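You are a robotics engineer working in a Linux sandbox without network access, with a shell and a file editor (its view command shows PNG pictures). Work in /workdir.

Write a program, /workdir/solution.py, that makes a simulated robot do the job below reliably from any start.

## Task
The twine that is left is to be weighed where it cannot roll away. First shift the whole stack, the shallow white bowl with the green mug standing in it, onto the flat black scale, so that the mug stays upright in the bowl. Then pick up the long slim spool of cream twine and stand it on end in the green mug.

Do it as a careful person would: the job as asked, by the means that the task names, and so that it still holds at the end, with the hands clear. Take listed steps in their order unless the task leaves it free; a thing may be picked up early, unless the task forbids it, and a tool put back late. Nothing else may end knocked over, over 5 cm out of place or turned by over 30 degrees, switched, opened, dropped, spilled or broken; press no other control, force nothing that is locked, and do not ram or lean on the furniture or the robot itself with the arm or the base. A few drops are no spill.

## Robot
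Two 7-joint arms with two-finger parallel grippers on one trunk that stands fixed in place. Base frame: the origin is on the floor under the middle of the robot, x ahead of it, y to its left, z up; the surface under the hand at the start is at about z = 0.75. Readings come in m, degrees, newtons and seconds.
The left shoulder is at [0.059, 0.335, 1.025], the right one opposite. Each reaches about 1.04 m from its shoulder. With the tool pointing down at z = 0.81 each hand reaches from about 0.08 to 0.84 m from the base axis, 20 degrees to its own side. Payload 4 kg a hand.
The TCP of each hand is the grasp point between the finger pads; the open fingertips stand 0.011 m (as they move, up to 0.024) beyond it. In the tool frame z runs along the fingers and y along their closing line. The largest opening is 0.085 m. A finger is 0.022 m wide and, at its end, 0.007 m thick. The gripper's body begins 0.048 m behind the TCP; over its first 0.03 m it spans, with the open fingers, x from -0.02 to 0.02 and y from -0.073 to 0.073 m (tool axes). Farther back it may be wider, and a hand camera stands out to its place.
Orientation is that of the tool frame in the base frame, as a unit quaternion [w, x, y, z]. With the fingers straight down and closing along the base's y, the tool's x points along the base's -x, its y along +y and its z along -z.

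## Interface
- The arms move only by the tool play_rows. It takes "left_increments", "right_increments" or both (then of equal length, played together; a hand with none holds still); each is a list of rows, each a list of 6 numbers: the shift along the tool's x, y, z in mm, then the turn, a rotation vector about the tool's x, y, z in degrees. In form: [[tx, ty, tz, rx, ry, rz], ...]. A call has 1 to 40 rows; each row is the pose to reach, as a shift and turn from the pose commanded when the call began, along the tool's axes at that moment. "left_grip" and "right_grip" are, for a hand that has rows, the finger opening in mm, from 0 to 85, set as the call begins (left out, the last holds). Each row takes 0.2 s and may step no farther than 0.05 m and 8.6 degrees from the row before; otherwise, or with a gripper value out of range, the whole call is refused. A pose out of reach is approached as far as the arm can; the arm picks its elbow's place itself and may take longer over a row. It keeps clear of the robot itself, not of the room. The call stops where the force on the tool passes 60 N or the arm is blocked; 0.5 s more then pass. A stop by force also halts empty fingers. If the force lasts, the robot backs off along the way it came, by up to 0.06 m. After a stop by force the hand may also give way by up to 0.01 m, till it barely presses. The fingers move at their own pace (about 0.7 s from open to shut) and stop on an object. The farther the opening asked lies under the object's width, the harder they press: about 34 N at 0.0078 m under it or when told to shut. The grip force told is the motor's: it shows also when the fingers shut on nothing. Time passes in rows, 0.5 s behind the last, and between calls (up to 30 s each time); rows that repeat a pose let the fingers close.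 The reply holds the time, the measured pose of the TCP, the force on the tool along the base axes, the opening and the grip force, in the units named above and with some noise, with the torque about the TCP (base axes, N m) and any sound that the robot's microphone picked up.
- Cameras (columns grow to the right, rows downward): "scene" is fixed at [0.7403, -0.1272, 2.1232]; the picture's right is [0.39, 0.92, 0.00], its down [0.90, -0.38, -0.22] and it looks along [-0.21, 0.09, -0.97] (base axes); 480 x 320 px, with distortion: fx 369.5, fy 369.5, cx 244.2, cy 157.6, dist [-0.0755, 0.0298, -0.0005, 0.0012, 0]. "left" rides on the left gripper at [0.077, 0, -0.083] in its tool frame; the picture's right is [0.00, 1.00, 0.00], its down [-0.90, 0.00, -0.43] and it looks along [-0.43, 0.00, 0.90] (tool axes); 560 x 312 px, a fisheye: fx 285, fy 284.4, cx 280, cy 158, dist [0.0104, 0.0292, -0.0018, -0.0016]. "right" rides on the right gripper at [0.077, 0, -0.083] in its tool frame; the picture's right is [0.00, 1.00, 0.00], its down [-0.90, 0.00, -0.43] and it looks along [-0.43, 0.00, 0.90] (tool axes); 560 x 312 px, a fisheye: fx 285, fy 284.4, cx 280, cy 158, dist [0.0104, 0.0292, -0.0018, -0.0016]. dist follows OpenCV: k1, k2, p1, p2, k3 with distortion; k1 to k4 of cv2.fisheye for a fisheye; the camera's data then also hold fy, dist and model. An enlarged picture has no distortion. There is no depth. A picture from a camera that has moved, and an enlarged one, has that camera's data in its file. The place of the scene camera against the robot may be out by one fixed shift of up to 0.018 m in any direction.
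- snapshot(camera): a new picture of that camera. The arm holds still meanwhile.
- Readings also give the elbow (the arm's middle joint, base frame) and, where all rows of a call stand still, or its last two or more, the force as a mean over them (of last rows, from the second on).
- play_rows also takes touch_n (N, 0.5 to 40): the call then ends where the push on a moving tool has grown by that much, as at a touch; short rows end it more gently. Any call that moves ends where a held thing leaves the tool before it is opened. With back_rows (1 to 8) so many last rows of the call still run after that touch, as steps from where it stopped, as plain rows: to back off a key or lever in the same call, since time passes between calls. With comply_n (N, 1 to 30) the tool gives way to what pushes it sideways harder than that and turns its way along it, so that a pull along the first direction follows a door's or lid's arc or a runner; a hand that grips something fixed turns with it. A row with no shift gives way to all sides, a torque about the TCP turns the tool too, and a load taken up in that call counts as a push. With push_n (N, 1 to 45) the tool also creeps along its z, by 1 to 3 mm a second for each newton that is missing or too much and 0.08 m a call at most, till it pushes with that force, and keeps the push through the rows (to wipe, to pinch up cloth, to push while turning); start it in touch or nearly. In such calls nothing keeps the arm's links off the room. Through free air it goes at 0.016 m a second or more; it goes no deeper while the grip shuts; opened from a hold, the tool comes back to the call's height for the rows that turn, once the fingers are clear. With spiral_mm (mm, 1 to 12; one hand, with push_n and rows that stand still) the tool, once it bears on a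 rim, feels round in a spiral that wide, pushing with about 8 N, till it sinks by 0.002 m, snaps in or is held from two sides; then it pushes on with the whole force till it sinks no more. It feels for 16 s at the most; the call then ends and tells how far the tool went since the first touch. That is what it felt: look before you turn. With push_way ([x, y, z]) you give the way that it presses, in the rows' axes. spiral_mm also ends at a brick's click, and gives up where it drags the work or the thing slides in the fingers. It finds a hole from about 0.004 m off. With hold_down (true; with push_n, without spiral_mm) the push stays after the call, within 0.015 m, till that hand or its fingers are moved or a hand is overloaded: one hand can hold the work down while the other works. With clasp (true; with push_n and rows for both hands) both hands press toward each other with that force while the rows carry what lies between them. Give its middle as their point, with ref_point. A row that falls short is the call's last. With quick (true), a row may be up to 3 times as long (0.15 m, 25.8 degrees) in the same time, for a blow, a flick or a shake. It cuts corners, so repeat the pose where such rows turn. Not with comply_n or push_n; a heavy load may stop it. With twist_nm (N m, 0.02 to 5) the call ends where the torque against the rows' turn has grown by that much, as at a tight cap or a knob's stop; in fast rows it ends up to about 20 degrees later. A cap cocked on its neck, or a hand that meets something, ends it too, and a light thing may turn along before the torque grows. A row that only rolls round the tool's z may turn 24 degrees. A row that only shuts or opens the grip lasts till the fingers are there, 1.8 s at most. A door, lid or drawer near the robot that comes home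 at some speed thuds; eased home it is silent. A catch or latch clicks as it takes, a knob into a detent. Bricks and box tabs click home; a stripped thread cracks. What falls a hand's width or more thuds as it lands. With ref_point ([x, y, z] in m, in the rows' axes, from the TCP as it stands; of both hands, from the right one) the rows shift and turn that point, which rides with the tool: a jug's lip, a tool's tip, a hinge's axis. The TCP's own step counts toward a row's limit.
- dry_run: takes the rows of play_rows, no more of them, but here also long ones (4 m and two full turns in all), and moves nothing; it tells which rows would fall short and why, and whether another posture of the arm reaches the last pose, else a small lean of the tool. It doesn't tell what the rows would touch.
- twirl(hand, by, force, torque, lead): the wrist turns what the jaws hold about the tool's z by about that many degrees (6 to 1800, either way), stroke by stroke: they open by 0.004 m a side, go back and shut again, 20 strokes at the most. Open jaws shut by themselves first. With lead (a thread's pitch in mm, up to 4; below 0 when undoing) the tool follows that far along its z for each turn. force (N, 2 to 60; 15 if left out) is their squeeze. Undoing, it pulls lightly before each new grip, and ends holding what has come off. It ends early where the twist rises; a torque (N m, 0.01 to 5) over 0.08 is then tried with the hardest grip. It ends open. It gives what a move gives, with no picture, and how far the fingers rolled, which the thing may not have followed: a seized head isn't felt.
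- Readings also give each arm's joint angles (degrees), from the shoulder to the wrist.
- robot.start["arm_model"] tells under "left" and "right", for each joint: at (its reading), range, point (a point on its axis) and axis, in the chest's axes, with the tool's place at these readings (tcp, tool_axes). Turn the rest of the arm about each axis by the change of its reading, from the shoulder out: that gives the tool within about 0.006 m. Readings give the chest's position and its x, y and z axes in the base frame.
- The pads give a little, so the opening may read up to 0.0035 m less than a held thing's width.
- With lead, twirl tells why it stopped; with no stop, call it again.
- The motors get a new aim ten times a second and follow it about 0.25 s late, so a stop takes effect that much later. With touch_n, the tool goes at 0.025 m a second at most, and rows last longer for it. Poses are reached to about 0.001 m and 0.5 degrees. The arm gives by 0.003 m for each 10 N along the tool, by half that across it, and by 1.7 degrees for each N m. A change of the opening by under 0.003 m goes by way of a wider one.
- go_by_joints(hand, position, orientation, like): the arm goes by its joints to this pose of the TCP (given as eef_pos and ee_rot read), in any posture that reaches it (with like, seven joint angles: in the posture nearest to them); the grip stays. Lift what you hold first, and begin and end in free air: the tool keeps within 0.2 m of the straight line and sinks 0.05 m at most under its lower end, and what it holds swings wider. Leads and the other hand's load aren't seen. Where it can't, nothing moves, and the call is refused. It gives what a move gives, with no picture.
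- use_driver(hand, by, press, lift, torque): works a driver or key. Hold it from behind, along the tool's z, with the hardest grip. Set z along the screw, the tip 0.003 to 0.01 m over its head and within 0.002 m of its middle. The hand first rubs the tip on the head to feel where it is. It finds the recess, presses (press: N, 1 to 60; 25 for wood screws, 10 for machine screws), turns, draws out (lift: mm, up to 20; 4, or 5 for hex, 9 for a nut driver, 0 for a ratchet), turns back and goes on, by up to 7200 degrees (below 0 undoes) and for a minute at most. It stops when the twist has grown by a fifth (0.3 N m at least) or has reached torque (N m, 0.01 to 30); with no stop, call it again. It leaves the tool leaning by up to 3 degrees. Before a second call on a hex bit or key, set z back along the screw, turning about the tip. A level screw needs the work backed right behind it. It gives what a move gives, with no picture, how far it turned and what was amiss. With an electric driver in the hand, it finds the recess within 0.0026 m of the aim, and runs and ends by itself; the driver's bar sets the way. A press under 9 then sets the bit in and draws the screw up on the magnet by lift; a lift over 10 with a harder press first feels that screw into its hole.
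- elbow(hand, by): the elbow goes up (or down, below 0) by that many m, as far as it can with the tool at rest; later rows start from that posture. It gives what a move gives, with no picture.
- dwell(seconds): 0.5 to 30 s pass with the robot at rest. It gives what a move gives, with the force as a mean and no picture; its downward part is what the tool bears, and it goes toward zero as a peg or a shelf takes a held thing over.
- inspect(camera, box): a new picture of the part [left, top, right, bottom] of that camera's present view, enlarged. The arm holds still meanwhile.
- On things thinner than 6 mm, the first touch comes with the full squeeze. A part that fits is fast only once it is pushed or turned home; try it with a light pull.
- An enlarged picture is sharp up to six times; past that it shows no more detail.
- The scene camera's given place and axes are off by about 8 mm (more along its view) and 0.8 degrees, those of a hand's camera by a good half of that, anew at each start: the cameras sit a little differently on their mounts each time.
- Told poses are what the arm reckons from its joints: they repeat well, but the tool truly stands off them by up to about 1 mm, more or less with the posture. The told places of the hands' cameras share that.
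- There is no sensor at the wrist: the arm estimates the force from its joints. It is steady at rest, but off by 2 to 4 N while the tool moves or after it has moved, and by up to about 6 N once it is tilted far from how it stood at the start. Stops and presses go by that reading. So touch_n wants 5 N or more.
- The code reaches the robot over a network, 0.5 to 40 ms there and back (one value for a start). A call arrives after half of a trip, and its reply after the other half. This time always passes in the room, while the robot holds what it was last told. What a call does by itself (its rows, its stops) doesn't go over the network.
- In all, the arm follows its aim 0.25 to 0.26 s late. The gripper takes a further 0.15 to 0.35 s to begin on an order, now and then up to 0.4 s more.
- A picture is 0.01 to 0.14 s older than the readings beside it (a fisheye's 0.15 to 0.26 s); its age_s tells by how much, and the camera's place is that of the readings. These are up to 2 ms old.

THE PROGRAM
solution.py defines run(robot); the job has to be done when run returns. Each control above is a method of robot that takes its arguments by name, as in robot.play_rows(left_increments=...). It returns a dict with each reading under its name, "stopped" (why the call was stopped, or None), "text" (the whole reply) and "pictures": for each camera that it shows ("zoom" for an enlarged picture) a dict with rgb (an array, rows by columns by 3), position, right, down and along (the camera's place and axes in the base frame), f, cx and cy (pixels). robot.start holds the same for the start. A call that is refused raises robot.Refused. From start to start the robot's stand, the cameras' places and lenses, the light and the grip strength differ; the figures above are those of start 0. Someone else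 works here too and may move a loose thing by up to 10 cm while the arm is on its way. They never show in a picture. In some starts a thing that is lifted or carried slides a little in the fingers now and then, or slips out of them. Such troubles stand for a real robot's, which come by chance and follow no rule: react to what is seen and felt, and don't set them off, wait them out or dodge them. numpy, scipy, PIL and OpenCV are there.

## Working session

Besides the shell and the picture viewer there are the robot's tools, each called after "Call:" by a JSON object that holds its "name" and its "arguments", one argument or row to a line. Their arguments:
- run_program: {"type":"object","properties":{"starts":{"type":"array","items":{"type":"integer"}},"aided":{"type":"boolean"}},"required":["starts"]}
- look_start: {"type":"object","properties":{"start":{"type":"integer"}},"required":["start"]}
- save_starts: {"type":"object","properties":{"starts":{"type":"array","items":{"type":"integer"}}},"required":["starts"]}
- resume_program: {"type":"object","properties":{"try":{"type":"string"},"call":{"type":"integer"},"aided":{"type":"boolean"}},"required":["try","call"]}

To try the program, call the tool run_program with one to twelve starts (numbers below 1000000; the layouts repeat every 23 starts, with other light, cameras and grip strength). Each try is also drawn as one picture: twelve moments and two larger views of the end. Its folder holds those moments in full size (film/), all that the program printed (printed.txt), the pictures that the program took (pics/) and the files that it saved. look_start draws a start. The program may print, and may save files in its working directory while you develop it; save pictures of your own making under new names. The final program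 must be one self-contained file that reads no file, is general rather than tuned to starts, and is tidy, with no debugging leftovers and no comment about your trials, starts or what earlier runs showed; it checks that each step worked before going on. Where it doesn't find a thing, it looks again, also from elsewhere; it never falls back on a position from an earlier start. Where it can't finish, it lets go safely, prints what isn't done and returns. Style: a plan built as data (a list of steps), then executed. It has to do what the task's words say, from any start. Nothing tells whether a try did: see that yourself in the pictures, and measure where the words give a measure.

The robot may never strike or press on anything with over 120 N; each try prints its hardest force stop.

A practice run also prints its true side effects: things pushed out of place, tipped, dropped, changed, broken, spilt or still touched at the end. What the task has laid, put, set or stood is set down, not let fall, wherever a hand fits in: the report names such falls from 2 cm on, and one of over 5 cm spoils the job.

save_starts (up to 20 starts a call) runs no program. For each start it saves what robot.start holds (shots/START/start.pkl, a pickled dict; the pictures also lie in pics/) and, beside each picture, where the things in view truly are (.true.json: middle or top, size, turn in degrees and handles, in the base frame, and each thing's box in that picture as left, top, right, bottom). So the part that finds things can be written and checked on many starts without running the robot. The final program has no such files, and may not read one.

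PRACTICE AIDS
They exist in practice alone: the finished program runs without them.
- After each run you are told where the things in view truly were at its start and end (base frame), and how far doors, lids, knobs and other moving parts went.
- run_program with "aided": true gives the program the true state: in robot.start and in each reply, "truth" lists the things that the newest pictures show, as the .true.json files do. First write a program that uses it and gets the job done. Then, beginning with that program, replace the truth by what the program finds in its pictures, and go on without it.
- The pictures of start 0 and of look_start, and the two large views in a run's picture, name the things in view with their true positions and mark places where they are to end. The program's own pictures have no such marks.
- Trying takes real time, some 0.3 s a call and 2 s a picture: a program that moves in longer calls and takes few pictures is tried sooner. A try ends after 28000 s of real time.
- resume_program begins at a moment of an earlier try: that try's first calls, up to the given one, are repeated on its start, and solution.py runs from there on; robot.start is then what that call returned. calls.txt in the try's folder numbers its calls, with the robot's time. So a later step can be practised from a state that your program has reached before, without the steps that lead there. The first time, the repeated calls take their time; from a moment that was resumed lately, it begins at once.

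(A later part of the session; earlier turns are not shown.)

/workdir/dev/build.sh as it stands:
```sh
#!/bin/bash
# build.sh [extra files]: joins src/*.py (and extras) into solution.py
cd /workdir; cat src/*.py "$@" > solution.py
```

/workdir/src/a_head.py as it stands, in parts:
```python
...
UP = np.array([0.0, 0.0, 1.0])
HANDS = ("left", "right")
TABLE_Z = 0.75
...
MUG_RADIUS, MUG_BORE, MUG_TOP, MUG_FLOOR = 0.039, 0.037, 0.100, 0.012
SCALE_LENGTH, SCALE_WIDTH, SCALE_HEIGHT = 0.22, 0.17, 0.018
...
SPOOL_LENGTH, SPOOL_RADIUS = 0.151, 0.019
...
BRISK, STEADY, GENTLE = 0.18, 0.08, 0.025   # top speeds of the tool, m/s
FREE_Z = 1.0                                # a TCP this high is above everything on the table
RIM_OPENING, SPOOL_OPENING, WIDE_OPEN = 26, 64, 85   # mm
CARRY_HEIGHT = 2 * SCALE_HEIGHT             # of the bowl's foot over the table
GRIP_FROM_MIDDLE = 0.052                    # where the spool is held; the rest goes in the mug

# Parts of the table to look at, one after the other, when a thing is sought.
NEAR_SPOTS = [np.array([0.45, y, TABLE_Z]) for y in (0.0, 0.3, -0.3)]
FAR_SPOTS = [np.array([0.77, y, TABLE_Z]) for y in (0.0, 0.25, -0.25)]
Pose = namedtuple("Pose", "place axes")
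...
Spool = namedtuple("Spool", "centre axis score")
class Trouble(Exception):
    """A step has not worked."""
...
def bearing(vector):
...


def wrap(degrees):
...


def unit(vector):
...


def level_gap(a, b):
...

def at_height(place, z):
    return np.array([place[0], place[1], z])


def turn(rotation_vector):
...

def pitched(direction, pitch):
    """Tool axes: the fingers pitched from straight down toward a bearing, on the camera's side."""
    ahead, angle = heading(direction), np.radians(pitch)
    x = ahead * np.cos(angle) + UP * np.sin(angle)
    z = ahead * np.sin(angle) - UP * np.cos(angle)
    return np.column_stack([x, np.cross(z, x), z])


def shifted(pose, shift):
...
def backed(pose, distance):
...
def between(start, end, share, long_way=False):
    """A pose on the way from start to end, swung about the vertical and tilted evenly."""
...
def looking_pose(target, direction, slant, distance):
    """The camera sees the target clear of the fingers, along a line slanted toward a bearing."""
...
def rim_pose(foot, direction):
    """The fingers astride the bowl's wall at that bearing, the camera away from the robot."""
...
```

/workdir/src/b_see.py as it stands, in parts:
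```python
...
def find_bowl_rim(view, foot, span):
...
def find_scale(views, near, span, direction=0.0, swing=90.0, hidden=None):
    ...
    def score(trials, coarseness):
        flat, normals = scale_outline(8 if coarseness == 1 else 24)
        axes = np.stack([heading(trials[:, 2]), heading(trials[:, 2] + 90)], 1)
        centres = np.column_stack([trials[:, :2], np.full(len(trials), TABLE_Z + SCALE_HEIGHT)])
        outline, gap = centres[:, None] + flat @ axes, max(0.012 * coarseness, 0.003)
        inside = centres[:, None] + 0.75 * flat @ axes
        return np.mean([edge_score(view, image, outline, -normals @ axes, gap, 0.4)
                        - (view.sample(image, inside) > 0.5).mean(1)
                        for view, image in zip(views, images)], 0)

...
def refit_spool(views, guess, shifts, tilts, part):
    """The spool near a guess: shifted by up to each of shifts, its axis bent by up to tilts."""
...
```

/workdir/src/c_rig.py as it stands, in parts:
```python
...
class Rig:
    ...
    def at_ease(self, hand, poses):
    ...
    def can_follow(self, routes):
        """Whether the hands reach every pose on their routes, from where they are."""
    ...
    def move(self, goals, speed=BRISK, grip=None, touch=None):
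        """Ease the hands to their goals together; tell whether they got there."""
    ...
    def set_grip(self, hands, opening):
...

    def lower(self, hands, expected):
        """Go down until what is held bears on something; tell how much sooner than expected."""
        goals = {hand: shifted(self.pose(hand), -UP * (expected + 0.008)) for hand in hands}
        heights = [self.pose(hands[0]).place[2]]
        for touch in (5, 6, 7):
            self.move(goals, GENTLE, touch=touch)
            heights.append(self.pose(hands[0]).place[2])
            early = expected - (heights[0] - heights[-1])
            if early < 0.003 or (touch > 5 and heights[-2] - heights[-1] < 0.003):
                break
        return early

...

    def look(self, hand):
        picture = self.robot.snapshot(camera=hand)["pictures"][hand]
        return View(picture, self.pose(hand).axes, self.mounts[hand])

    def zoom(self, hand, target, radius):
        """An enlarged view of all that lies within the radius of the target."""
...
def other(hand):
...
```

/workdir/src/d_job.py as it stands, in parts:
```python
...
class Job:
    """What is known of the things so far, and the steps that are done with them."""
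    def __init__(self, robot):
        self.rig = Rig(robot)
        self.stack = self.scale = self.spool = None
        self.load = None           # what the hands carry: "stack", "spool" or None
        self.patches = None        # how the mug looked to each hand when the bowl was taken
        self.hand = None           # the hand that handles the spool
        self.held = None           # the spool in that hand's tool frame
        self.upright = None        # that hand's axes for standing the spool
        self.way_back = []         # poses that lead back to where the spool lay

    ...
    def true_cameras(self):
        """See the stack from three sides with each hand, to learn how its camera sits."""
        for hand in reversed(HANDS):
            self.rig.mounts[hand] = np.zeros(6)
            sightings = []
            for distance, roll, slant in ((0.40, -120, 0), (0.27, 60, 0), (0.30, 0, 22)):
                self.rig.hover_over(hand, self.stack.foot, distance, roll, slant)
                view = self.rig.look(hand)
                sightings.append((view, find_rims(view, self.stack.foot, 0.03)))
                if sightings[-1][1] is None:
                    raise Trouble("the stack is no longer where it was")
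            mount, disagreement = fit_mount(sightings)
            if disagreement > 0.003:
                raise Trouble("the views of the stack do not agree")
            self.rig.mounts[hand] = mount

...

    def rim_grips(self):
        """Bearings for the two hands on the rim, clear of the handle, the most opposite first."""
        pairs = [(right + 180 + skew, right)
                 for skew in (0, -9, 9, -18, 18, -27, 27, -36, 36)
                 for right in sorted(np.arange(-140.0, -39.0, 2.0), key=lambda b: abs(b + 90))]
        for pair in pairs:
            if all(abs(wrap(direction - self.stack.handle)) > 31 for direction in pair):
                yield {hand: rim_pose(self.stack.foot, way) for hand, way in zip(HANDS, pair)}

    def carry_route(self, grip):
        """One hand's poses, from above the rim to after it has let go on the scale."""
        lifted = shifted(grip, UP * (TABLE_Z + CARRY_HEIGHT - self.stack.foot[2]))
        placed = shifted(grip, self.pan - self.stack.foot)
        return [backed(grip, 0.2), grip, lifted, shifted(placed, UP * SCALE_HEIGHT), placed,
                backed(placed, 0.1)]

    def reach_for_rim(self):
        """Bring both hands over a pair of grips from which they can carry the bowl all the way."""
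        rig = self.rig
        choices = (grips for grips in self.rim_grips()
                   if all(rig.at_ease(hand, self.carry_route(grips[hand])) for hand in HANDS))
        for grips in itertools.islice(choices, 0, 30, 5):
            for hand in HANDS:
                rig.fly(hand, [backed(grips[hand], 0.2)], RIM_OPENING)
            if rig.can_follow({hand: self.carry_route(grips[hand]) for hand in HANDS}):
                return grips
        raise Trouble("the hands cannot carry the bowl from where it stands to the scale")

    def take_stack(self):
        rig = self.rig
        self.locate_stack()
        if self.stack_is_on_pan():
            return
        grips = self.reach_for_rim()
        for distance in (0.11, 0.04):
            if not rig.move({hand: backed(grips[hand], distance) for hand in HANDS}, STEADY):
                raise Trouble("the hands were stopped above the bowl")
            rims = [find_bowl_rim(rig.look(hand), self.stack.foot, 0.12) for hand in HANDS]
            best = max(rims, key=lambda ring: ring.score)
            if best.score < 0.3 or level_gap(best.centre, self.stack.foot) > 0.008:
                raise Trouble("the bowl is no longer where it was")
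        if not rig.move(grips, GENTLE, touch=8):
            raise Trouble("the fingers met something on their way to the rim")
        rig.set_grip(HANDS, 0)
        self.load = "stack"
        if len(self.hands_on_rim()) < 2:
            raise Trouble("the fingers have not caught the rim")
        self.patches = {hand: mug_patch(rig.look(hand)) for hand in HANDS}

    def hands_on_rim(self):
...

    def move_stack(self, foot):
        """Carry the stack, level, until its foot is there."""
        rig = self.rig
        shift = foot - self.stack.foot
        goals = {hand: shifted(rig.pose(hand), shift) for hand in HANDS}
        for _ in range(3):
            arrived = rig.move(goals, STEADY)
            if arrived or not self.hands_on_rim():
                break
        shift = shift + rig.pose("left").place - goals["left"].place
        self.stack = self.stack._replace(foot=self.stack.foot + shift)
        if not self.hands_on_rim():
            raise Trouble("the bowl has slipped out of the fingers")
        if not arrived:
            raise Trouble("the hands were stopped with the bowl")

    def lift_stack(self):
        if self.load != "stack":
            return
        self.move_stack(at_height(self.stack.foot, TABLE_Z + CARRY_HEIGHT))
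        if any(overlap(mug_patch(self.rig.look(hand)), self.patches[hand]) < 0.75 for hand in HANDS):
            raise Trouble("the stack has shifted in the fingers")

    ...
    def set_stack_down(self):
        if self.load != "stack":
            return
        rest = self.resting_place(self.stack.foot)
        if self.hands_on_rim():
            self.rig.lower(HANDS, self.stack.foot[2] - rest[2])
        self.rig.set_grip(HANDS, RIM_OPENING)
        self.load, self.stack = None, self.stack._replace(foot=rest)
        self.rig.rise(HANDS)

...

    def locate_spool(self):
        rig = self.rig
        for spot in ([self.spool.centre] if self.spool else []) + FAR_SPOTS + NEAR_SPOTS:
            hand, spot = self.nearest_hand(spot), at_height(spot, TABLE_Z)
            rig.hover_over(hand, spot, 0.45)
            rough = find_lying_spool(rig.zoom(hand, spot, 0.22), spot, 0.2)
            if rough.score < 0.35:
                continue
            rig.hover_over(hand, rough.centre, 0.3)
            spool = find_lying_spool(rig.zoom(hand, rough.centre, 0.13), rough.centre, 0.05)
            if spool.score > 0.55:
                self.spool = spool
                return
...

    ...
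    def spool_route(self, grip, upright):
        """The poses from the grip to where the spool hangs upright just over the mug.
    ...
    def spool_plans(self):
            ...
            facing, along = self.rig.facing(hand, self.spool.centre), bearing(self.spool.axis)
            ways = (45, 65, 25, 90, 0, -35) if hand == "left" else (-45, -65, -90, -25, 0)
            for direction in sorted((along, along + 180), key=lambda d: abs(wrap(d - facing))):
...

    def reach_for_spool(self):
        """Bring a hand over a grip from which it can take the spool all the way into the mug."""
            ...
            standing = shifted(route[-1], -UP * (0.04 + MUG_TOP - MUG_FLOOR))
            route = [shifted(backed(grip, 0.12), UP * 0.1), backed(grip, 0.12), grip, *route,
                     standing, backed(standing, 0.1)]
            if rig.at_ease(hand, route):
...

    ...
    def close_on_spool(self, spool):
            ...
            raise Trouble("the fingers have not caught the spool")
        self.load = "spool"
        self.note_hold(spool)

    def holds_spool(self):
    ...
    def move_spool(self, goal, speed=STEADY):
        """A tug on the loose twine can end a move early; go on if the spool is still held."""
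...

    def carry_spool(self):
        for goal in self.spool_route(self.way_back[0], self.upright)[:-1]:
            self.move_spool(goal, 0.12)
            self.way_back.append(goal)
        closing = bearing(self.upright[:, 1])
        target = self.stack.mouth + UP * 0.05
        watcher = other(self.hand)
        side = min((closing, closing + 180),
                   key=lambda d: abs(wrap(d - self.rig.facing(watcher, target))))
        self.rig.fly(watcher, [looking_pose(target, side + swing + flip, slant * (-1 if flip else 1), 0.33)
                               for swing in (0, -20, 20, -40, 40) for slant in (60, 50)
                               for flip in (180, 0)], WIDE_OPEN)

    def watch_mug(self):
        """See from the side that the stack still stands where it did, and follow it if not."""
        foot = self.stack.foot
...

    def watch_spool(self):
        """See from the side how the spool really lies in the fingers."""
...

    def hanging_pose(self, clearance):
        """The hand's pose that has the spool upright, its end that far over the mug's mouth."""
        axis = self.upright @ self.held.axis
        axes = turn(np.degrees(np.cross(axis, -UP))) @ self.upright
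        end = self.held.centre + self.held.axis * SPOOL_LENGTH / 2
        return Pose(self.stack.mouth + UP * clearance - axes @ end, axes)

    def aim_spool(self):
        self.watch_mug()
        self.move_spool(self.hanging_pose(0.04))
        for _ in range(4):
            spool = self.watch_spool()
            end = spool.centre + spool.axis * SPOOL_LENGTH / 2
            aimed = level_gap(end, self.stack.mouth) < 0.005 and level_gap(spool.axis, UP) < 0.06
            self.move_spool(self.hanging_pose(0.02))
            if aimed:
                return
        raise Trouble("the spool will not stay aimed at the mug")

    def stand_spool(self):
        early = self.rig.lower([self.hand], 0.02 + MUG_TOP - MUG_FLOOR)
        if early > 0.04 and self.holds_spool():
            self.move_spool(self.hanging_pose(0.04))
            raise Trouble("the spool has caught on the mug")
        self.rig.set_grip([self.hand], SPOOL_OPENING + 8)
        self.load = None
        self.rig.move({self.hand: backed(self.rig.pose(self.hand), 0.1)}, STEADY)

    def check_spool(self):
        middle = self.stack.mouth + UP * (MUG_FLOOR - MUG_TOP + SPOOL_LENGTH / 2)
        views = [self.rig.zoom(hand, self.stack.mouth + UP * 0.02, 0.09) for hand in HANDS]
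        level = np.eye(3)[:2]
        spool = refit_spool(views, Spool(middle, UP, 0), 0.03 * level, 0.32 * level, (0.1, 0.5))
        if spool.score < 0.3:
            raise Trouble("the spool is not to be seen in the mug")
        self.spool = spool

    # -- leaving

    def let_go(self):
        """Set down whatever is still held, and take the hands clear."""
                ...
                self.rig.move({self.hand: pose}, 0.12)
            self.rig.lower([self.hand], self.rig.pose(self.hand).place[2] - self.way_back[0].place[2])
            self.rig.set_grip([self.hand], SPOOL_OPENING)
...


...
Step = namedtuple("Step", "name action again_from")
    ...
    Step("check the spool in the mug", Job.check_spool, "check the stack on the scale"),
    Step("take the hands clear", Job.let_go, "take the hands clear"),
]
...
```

View /workdir/dev/g.png

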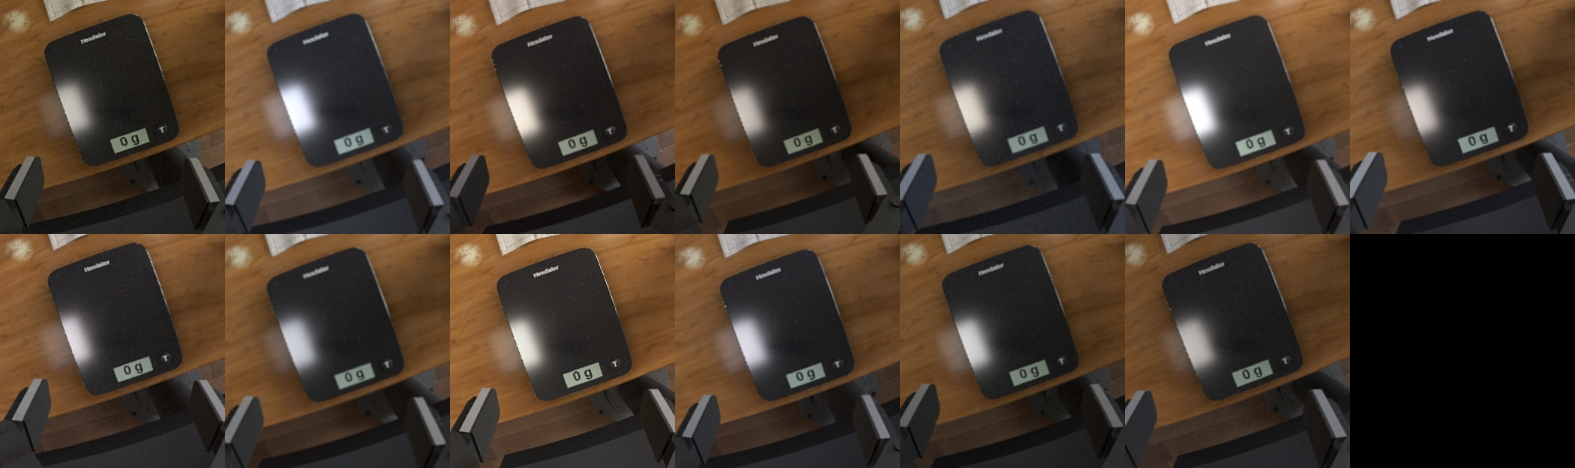

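```bash
cd /workdir && python - <<'E'
s=open('src/a_head.py').read()
s=s.replace('''
# Parts of the table''','''MOST_LEAN = 9.0                             # the spool is set straight if it leans more

# The bearings along which the hands look at the mug, each from its own side.
WATCH_BEARINGS = {"left": -130.0, "right": 100.0}

# Parts of the table''')
s=s.replace('''def at_height(''','''def angle_between(a, b):
    return float(np.degrees(np.arccos(np.clip(unit(a) @ unit(b), -1, 1))))


def at_height(''')
s=s.replace('''def pitched(''','''def swing_onto(a, b):
    """The smallest turn that takes the direction a to b."""
    axis = np.cross(a, b)
    return turn(axis / (np.linalg.norm(axis) + 1e-12) * angle_between(a, b))


def pitched(''')
open('src/a_head.py','w').write(s)

s=open('src/b_see.py').read()
s=s.replace("max(0.012 * coarseness, 0.003)","max(0.012 * coarseness, 0.004)")
open('src/b_see.py','w').write(s)

s=open('src/c_rig.py').read()
i=s.index('    def lower('); j=s.index('    def look(')
s=s[:i]+'''    def lower(self, hands, expected, touch):
        """Go down until what is held bears on something; tell how much sooner than expected."""
        goals = {hand: shifted(self.pose(hand), -UP * (expected + 0.007)) for hand in hands}
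        heights = [self.pose(hands[0]).place[2]]
        for extra in (0, 2, 4):
            self.move(goals, GENTLE, touch=touch + extra)
            heights.append(self.pose(hands[0]).place[2])
            early = expected - (heights[0] - heights[-1])
            if early < 0.004 or (extra and heights[-2] - heights[-1] < 0.003):
                break
        return early

    def rise(self, hands):
        """Take the hands up into free air, first along their fingers if they are among things."""
        deep = [hand for hand in hands if self.pose(hand).place[2] < TABLE_Z + 0.15]
        if deep:
            self.move({hand: backed(self.pose(hand), 0.1) for hand in deep}, STEADY)
        low = {hand: self.pose(hand) for hand in hands if self.pose(hand).place[2] < FREE_Z - 0.02}
        if low:
            self.move({hand: Pose(at_height(place, FREE_Z), axes)
                       for hand, (place, axes) in low.items()})

    def go_by_joints(self, hand, pose):
        """Go there with the joints in the middle of their ranges; tell whether that was possible."""
        x, y, z, w = map(float, Rotation.from_matrix(pose.axes).as_quat())
        facing = self.facing(hand, pose.place)
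        like = [(-facing if hand == "left" else facing) - 25, 30, -35, 85, 0, 60,
                float(np.clip(wrap(facing - bearing(pose.axes[:, 1]) - 90), -150, 150))]
        try:
            self.state = self.robot.go_by_joints(hand=hand, position=pose.place.tolist(),
                                                 orientation=[w, x, y, z], like=like)
        except self.robot.Refused:
            return False
        return True

    def fly(self, hand, choices, grip):
        """Take an empty hand through free air to the first of these poses that it reaches."""
        self.rise([hand])
        if np.abs(self.state[f"{hand}_joint angles"])[[0, 2, 4]].max() > 110:
            self.go_by_joints(hand, self.pose(hand))
        choices = [pose for pose in choices if self.at_ease(hand, [pose])]
        for pose in choices:
            round_about = between(self.pose(hand), pose, 0.5, long_way=True)
            for route in ([pose], [round_about, pose]):
                if (self.can_follow({hand: route})
                        and all(self.move({hand: leg}, grip=grip) for leg in route)):
                    return
        for pose in choices:
            if self.go_by_joints(hand, pose) and self.move({hand: pose}, grip=grip):
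                return
        raise Trouble(f"the {hand} hand cannot get where it has to be")

    def park(self, hand):
        """Take a hand up and out to its own side."""
        place = self.shoulders[hand] * [1, 1.4, 1] + [0.4, 0, 0.1]
        if level_gap(self.pose(hand).place, place) > 0.02:
            self.fly(hand, [Pose(place, pitched(0.0, 0))], WIDE_OPEN)

    def hover_over(self, hand, target, distance, roll=0.0, slant=0.0):
        """Bring a hand's camera over the target, leaned or rolled if the reach calls for it."""
        self.park(other(hand))
        direction = self.facing(hand, target) + roll
        self.fly(hand, [looking_pose(target, direction + swing, slant + lean, distance)
                        for lean in (0, 15, 30, -15) for swing in (0, 25, -25)], WIDE_OPEN)

    def watch(self, hand, target):
        """Bring a hand's camera to where it sees the target from the side."""
        choices = []
        for swing, slant in itertools.product((0, -15, 15, -30, 30), (55, 45)):
            direction = WATCH_BEARINGS[hand] + swing
            choices += [looking_pose(target, direction + 180, -slant, 0.36),
                        looking_pose(target, direction, slant, 0.36)]
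        self.fly(hand, choices, WIDE_OPEN)

'''+s[j:]
open('src/c_rig.py','w').write(s)

s=open('src/d_job.py').read()
s=s.replace('''            for distance, roll, slant in ((0.40, -120, 0), (0.27, 60, 0), (0.30, 0, 22)):
''','''            for distance, roll, slant in ((0.37, -85, 0), (0.27, 95, 0), (0.32, 0, 20)):
''')
i=s.index('    def rim_grips('); j=s.index('    def take_stack(')
s=s[:i]+'''    def carry_route(self, grip):
        """One hand's poses, from high above the rim to after it has let go on the scale."""
        lifted = shifted(grip, UP * (TABLE_Z + CARRY_HEIGHT - self.stack.foot[2]))
        placed = shifted(grip, self.pan - self.stack.foot)
        return [backed(grip, 0.25), grip, lifted, shifted(placed, UP * SCALE_HEIGHT), placed,
                backed(placed, 0.1)]

    def rim_grips(self):
        """Pairs of grips on the rim that are clear of the handle, the most opposite first."""
        for skew in (0, -9, 9, -18, 18, -27, 27, -36, 36):
            for right in sorted(np.arange(-140.0, -39.0, 2.0), key=lambda way: abs(way + 90)):
                ways = {"left": right + 180 + skew, "right": right}
                grips = {hand: rim_pose(self.stack.foot, way) for hand, way in ways.items()}
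                if all(abs(wrap(ways[hand] - self.stack.handle)) > 31
                       and self.rig.at_ease(hand, self.carry_route(grips[hand])) for hand in HANDS):
                    yield grips
                    break

    def reach_for_rim(self):
        """Bring both hands over a pair of grips from which they can carry the bowl all the way."""
        for grips in self.rim_grips():
            routes = {hand: self.carry_route(grips[hand]) for hand in HANDS}
            for hand in HANDS:
                self.rig.fly(hand, routes[hand][:1], RIM_OPENING)
            if self.rig.can_follow(routes):
                return grips
        raise Trouble("the hands cannot carry the bowl from where it stands to the scale")

'''+s[j:]
i=s.index('    def move_stack('); j=s.index('    def lift_stack(')
s=s[:i]+'''    def move_stack(self, foot):
        """Carry the stack, level, until its foot is there."""
        rig = self.rig
        for _ in range(4):
            starts = {hand: rig.pose(hand) for hand in HANDS}
            rig.move({hand: shifted(starts[hand], foot - self.stack.foot) for hand in HANDS}, STEADY)
            shift = np.mean([rig.pose(hand).place - starts[hand].place for hand in HANDS], 0)
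            self.stack = self.stack._replace(foot=self.stack.foot + shift)
            if not self.hands_on_rim():
                raise Trouble("the bowl has slipped out of the fingers")
            if np.linalg.norm(foot - self.stack.foot) < 0.004:
                return
        raise Trouble("the hands were stopped with the bowl")

'''+s[j:]
s=s.replace("self.rig.lower(HANDS, self.stack.foot[2] - rest[2])","self.rig.lower(HANDS, self.stack.foot[2] - rest[2], touch=10)")
s=s.replace('''    def locate_spool(self):
        rig = self.rig
''','''    def locate_spool(self):
        rig = self.rig
        if self.hand and self.spool_is_in_mug():
            return
''')
s=s.replace('''ways = (45, 65, 25, 90, 0, -35) if hand == "left" else (-45, -65, -90, -25, 0)''','''ways = (45, 25, 55, 0, -35) if hand == "left" else (-40, -60, -80, -20)''')
s=s.replace('''            route = [shifted(backed(grip, 0.12), UP * 0.1), backed(grip, 0.12), grip, *route,
                     standing, backed(standing, 0.1)]''','''            ready = backed(grip, 0.12)
            route = [Pose(at_height(ready.place, FREE_Z), grip.axes), ready, grip, *route,
                     standing, backed(standing, 0.1)]''')
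s=s.replace('''        rig = self.rig
        grip = self.reach_for_spool()
''','''        rig = self.rig
        if self.spool_stands:
            return
        grip = self.reach_for_spool()
''')
s=s.replace('''        self.way_back = []   ''','''        self.spool_stands = False  # whether the spool was last seen in the mug
        self.way_back = []   ''')
s=s.replace('''        self.load = "spool"
''','''        self.load, self.spool_stands = "spool", False
''')
i=s.index('    def carry_spool('); j=s.index('    def watch_spool(')
s=s[:i]+'''    def carry_spool(self):
        if self.load != "spool":
            return
        for goal in self.spool_route(self.way_back[0], self.upright)[:-1]:
            self.move_spool(goal, 0.12)
            self.way_back.append(goal)
        self.rig.watch(other(self.hand), self.stack.mouth + UP * 0.03)

    def watch_stack(self):
        """See from the side that the stack still stands where it did."""
        bowl = find_bowl_rim(self.rig.look(other(self.hand)), self.stack.foot, 0.12)
        if bowl.score < 0.3 or level_gap(bowl.centre, self.stack.foot) > 0.012:
            raise Trouble("the stack is no longer where it was")

'''+s[j:]
i=s.index('    def hanging_pose('); j=s.index('    # -- leaving')
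s=s[:i]+'''    def hanging_pose(self, clearance):
        """The hand's pose that has the spool upright, its end that far over the mug's mouth."""
        axes = swing_onto(self.upright @ self.held.axis, -UP) @ self.upright
        end = self.held.centre + self.held.axis * SPOOL_LENGTH / 2
        return Pose(self.stack.mouth + UP * clearance - axes @ end, axes)

    def aim_spool(self):
        if self.load != "spool":
            return
        self.watch_stack()
        self.move_spool(self.hanging_pose(0.04))
        for _ in range(4):
            spool = self.watch_spool()
            miss = level_gap(spool.centre + spool.axis * SPOOL_LENGTH / 2, self.stack.mouth)
            self.move_spool(self.hanging_pose(0.02))
            if miss < 0.005 and angle_between(spool.axis, -UP) < 3.5:
                return
        raise Trouble("the spool will not stay aimed at the mug")

    def stand_spool(self):
        if self.load != "spool":
            return
        early = self.rig.lower([self.hand], 0.02 + MUG_TOP - MUG_FLOOR, touch=5)
        if early > 0.04 and self.holds_spool():
            self.move_spool(self.hanging_pose(0.04))
            raise Trouble("the spool has caught on the mug")
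        self.rig.set_grip([self.hand], SPOOL_OPENING + 8)
        self.load = None
        self.rig.move({self.hand: backed(self.rig.pose(self.hand), 0.1)}, STEADY)

    def spool_is_in_mug(self):
        """Look from two sides for the part of the spool that stands out of the mug."""
        views = []
        for hand in HANDS:
            self.rig.watch(hand, self.stack.mouth + UP * 0.03)
            views.append(self.rig.zoom(hand, self.stack.mouth + UP * 0.02, 0.09))
        middle = self.stack.mouth + UP * (MUG_FLOOR - MUG_TOP + SPOOL_LENGTH / 2)
        level = np.eye(3)[:2]
        spool = refit_spool(views, Spool(middle, UP, 0), 0.03 * level, 0.32 * level, (0.1, 0.5))
        self.spool_stands = spool.score > 0.4
        if self.spool_stands:
            self.spool = spool
        return self.spool_stands

    def check_spool(self):
        if not self.spool_is_in_mug():
            raise Trouble("the spool is not to be seen in the mug")
        self.watch_stack()

    def straighten_spool(self):
        """A spool that leans on the mug's rim is lifted and stood again."""
        for _ in range(2):
            if angle_between(self.spool.axis, UP) < MOST_LEAN:
                return
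            grip = Pose(self.spool.centre + self.spool.axis * GRIP_FROM_MIDDLE, self.upright)
            self.rig.fly(self.hand, [backed(grip, 0.12)], SPOOL_OPENING + 8)
            if not self.rig.move({self.hand: grip}, GENTLE, touch=7):
                raise Trouble("the fingers met something on their way to the spool")
            self.close_on_spool(Spool(grip.place - UP * GRIP_FROM_MIDDLE, UP, 0))
            self.move_spool(self.hanging_pose(0.04))
            self.aim_spool()
            self.stand_spool()
            self.check_spool()

'''+s[j:]
s=s.replace("self.way_back[0].place[2])","self.way_back[0].place[2], touch=5)")
s=s.replace('''    Step("take the hands clear"''','''    Step("set it straight if it leans", Job.straighten_spool, "check the stack on the scale"),
    Step("take the hands clear"''')
open('src/d_job.py','w').write(s)
E
dev/build.sh dev/wrap.py; python -c "import sys; sys.path.insert(0,'/workdir'); import ast;ast.parse(open('/workdir/solution.py').read())"
cat > dev/sum.py <<'E'
import sys,re,glob,pickle,numpy as np
# one-line summary per run: troubles, joint moves, scores, truth
for d in sorted(glob.glob('/workdir/runs/'+sys.argv[1]+'*'),key=lambda s:int(s.split('start')[-1])):
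    try: t=open(d+'/dev.txt').read()
    except FileNotFoundError: print(d,'no log'); continue
    t=re.sub(r'array\(|np\.float64\(','',t)
    def sc(name,sec=None):
        u=t
        if sec: u=''.join(x for x in re.split(r'(?m)^== ',t) if x.startswith(sec))
        return ' '.join(f'{float(x):.2f}' for x in re.findall(name+r' .*score=([-\d.e]+)',u))
    out=f"{d.split('/')[-1]} gbj{t.count('   go_b')} ref{t.count('REFUSED')} dry{t.count('   dry ')} cal {' '.join(f'{float(x)*1000:.1f}' for x in re.findall(r'fit_mount .*\]\), ([-\d.e]+)',t))} | pre {sc('find_bowl_rim','take the bowl')} | ov {' '.join(x[:4] for x in re.findall(r'overlap ([\d.]+)',t))} | sc {sc('find_scale')} | sp {sc('find_lying_spool')} | held {sc('refit_spool')}"
    m=re.findall(r'refit_spool .*axis=\[([^\]]*)\]',''.join(x for x in re.split(r'(?m)^== ',t) if x.startswith(('check the spool','set it straight'))))
    out+=' | lean '+' '.join(f"{np.degrees(np.arccos(min(1,abs(float(x.split(',')[2]))))):.0f}" for x in m)
    L=pickle.load(open(d+'/log.pkl','rb')); T={}
    for e in L:
        for x in e['truth'] or []: T[x['name'],'top' in x]=x
    if T:
        try:
            s,m,b,p=T['twine spool',False],T['mug',True],T['bead dish',False],T['cord scale pan',True]
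            f=lambda a,b:np.round((np.array(a)-b)[:2]*1000).astype(int)
            out+=f" | TRUE tilt {s['tilt']} sp-mug {f(s['centre'],m['top'])} mug-bowl {f(m['top'],b['centre'])} bowl-pan {f(b['centre'],p['top'])} yaw {b['yaw']}"
        except KeyError: pass
    print(out)
    for x in re.findall(r'(?m)^(?:!!|Traceback).*',t): print('     ',x)
E
```

```text
(no output)
```

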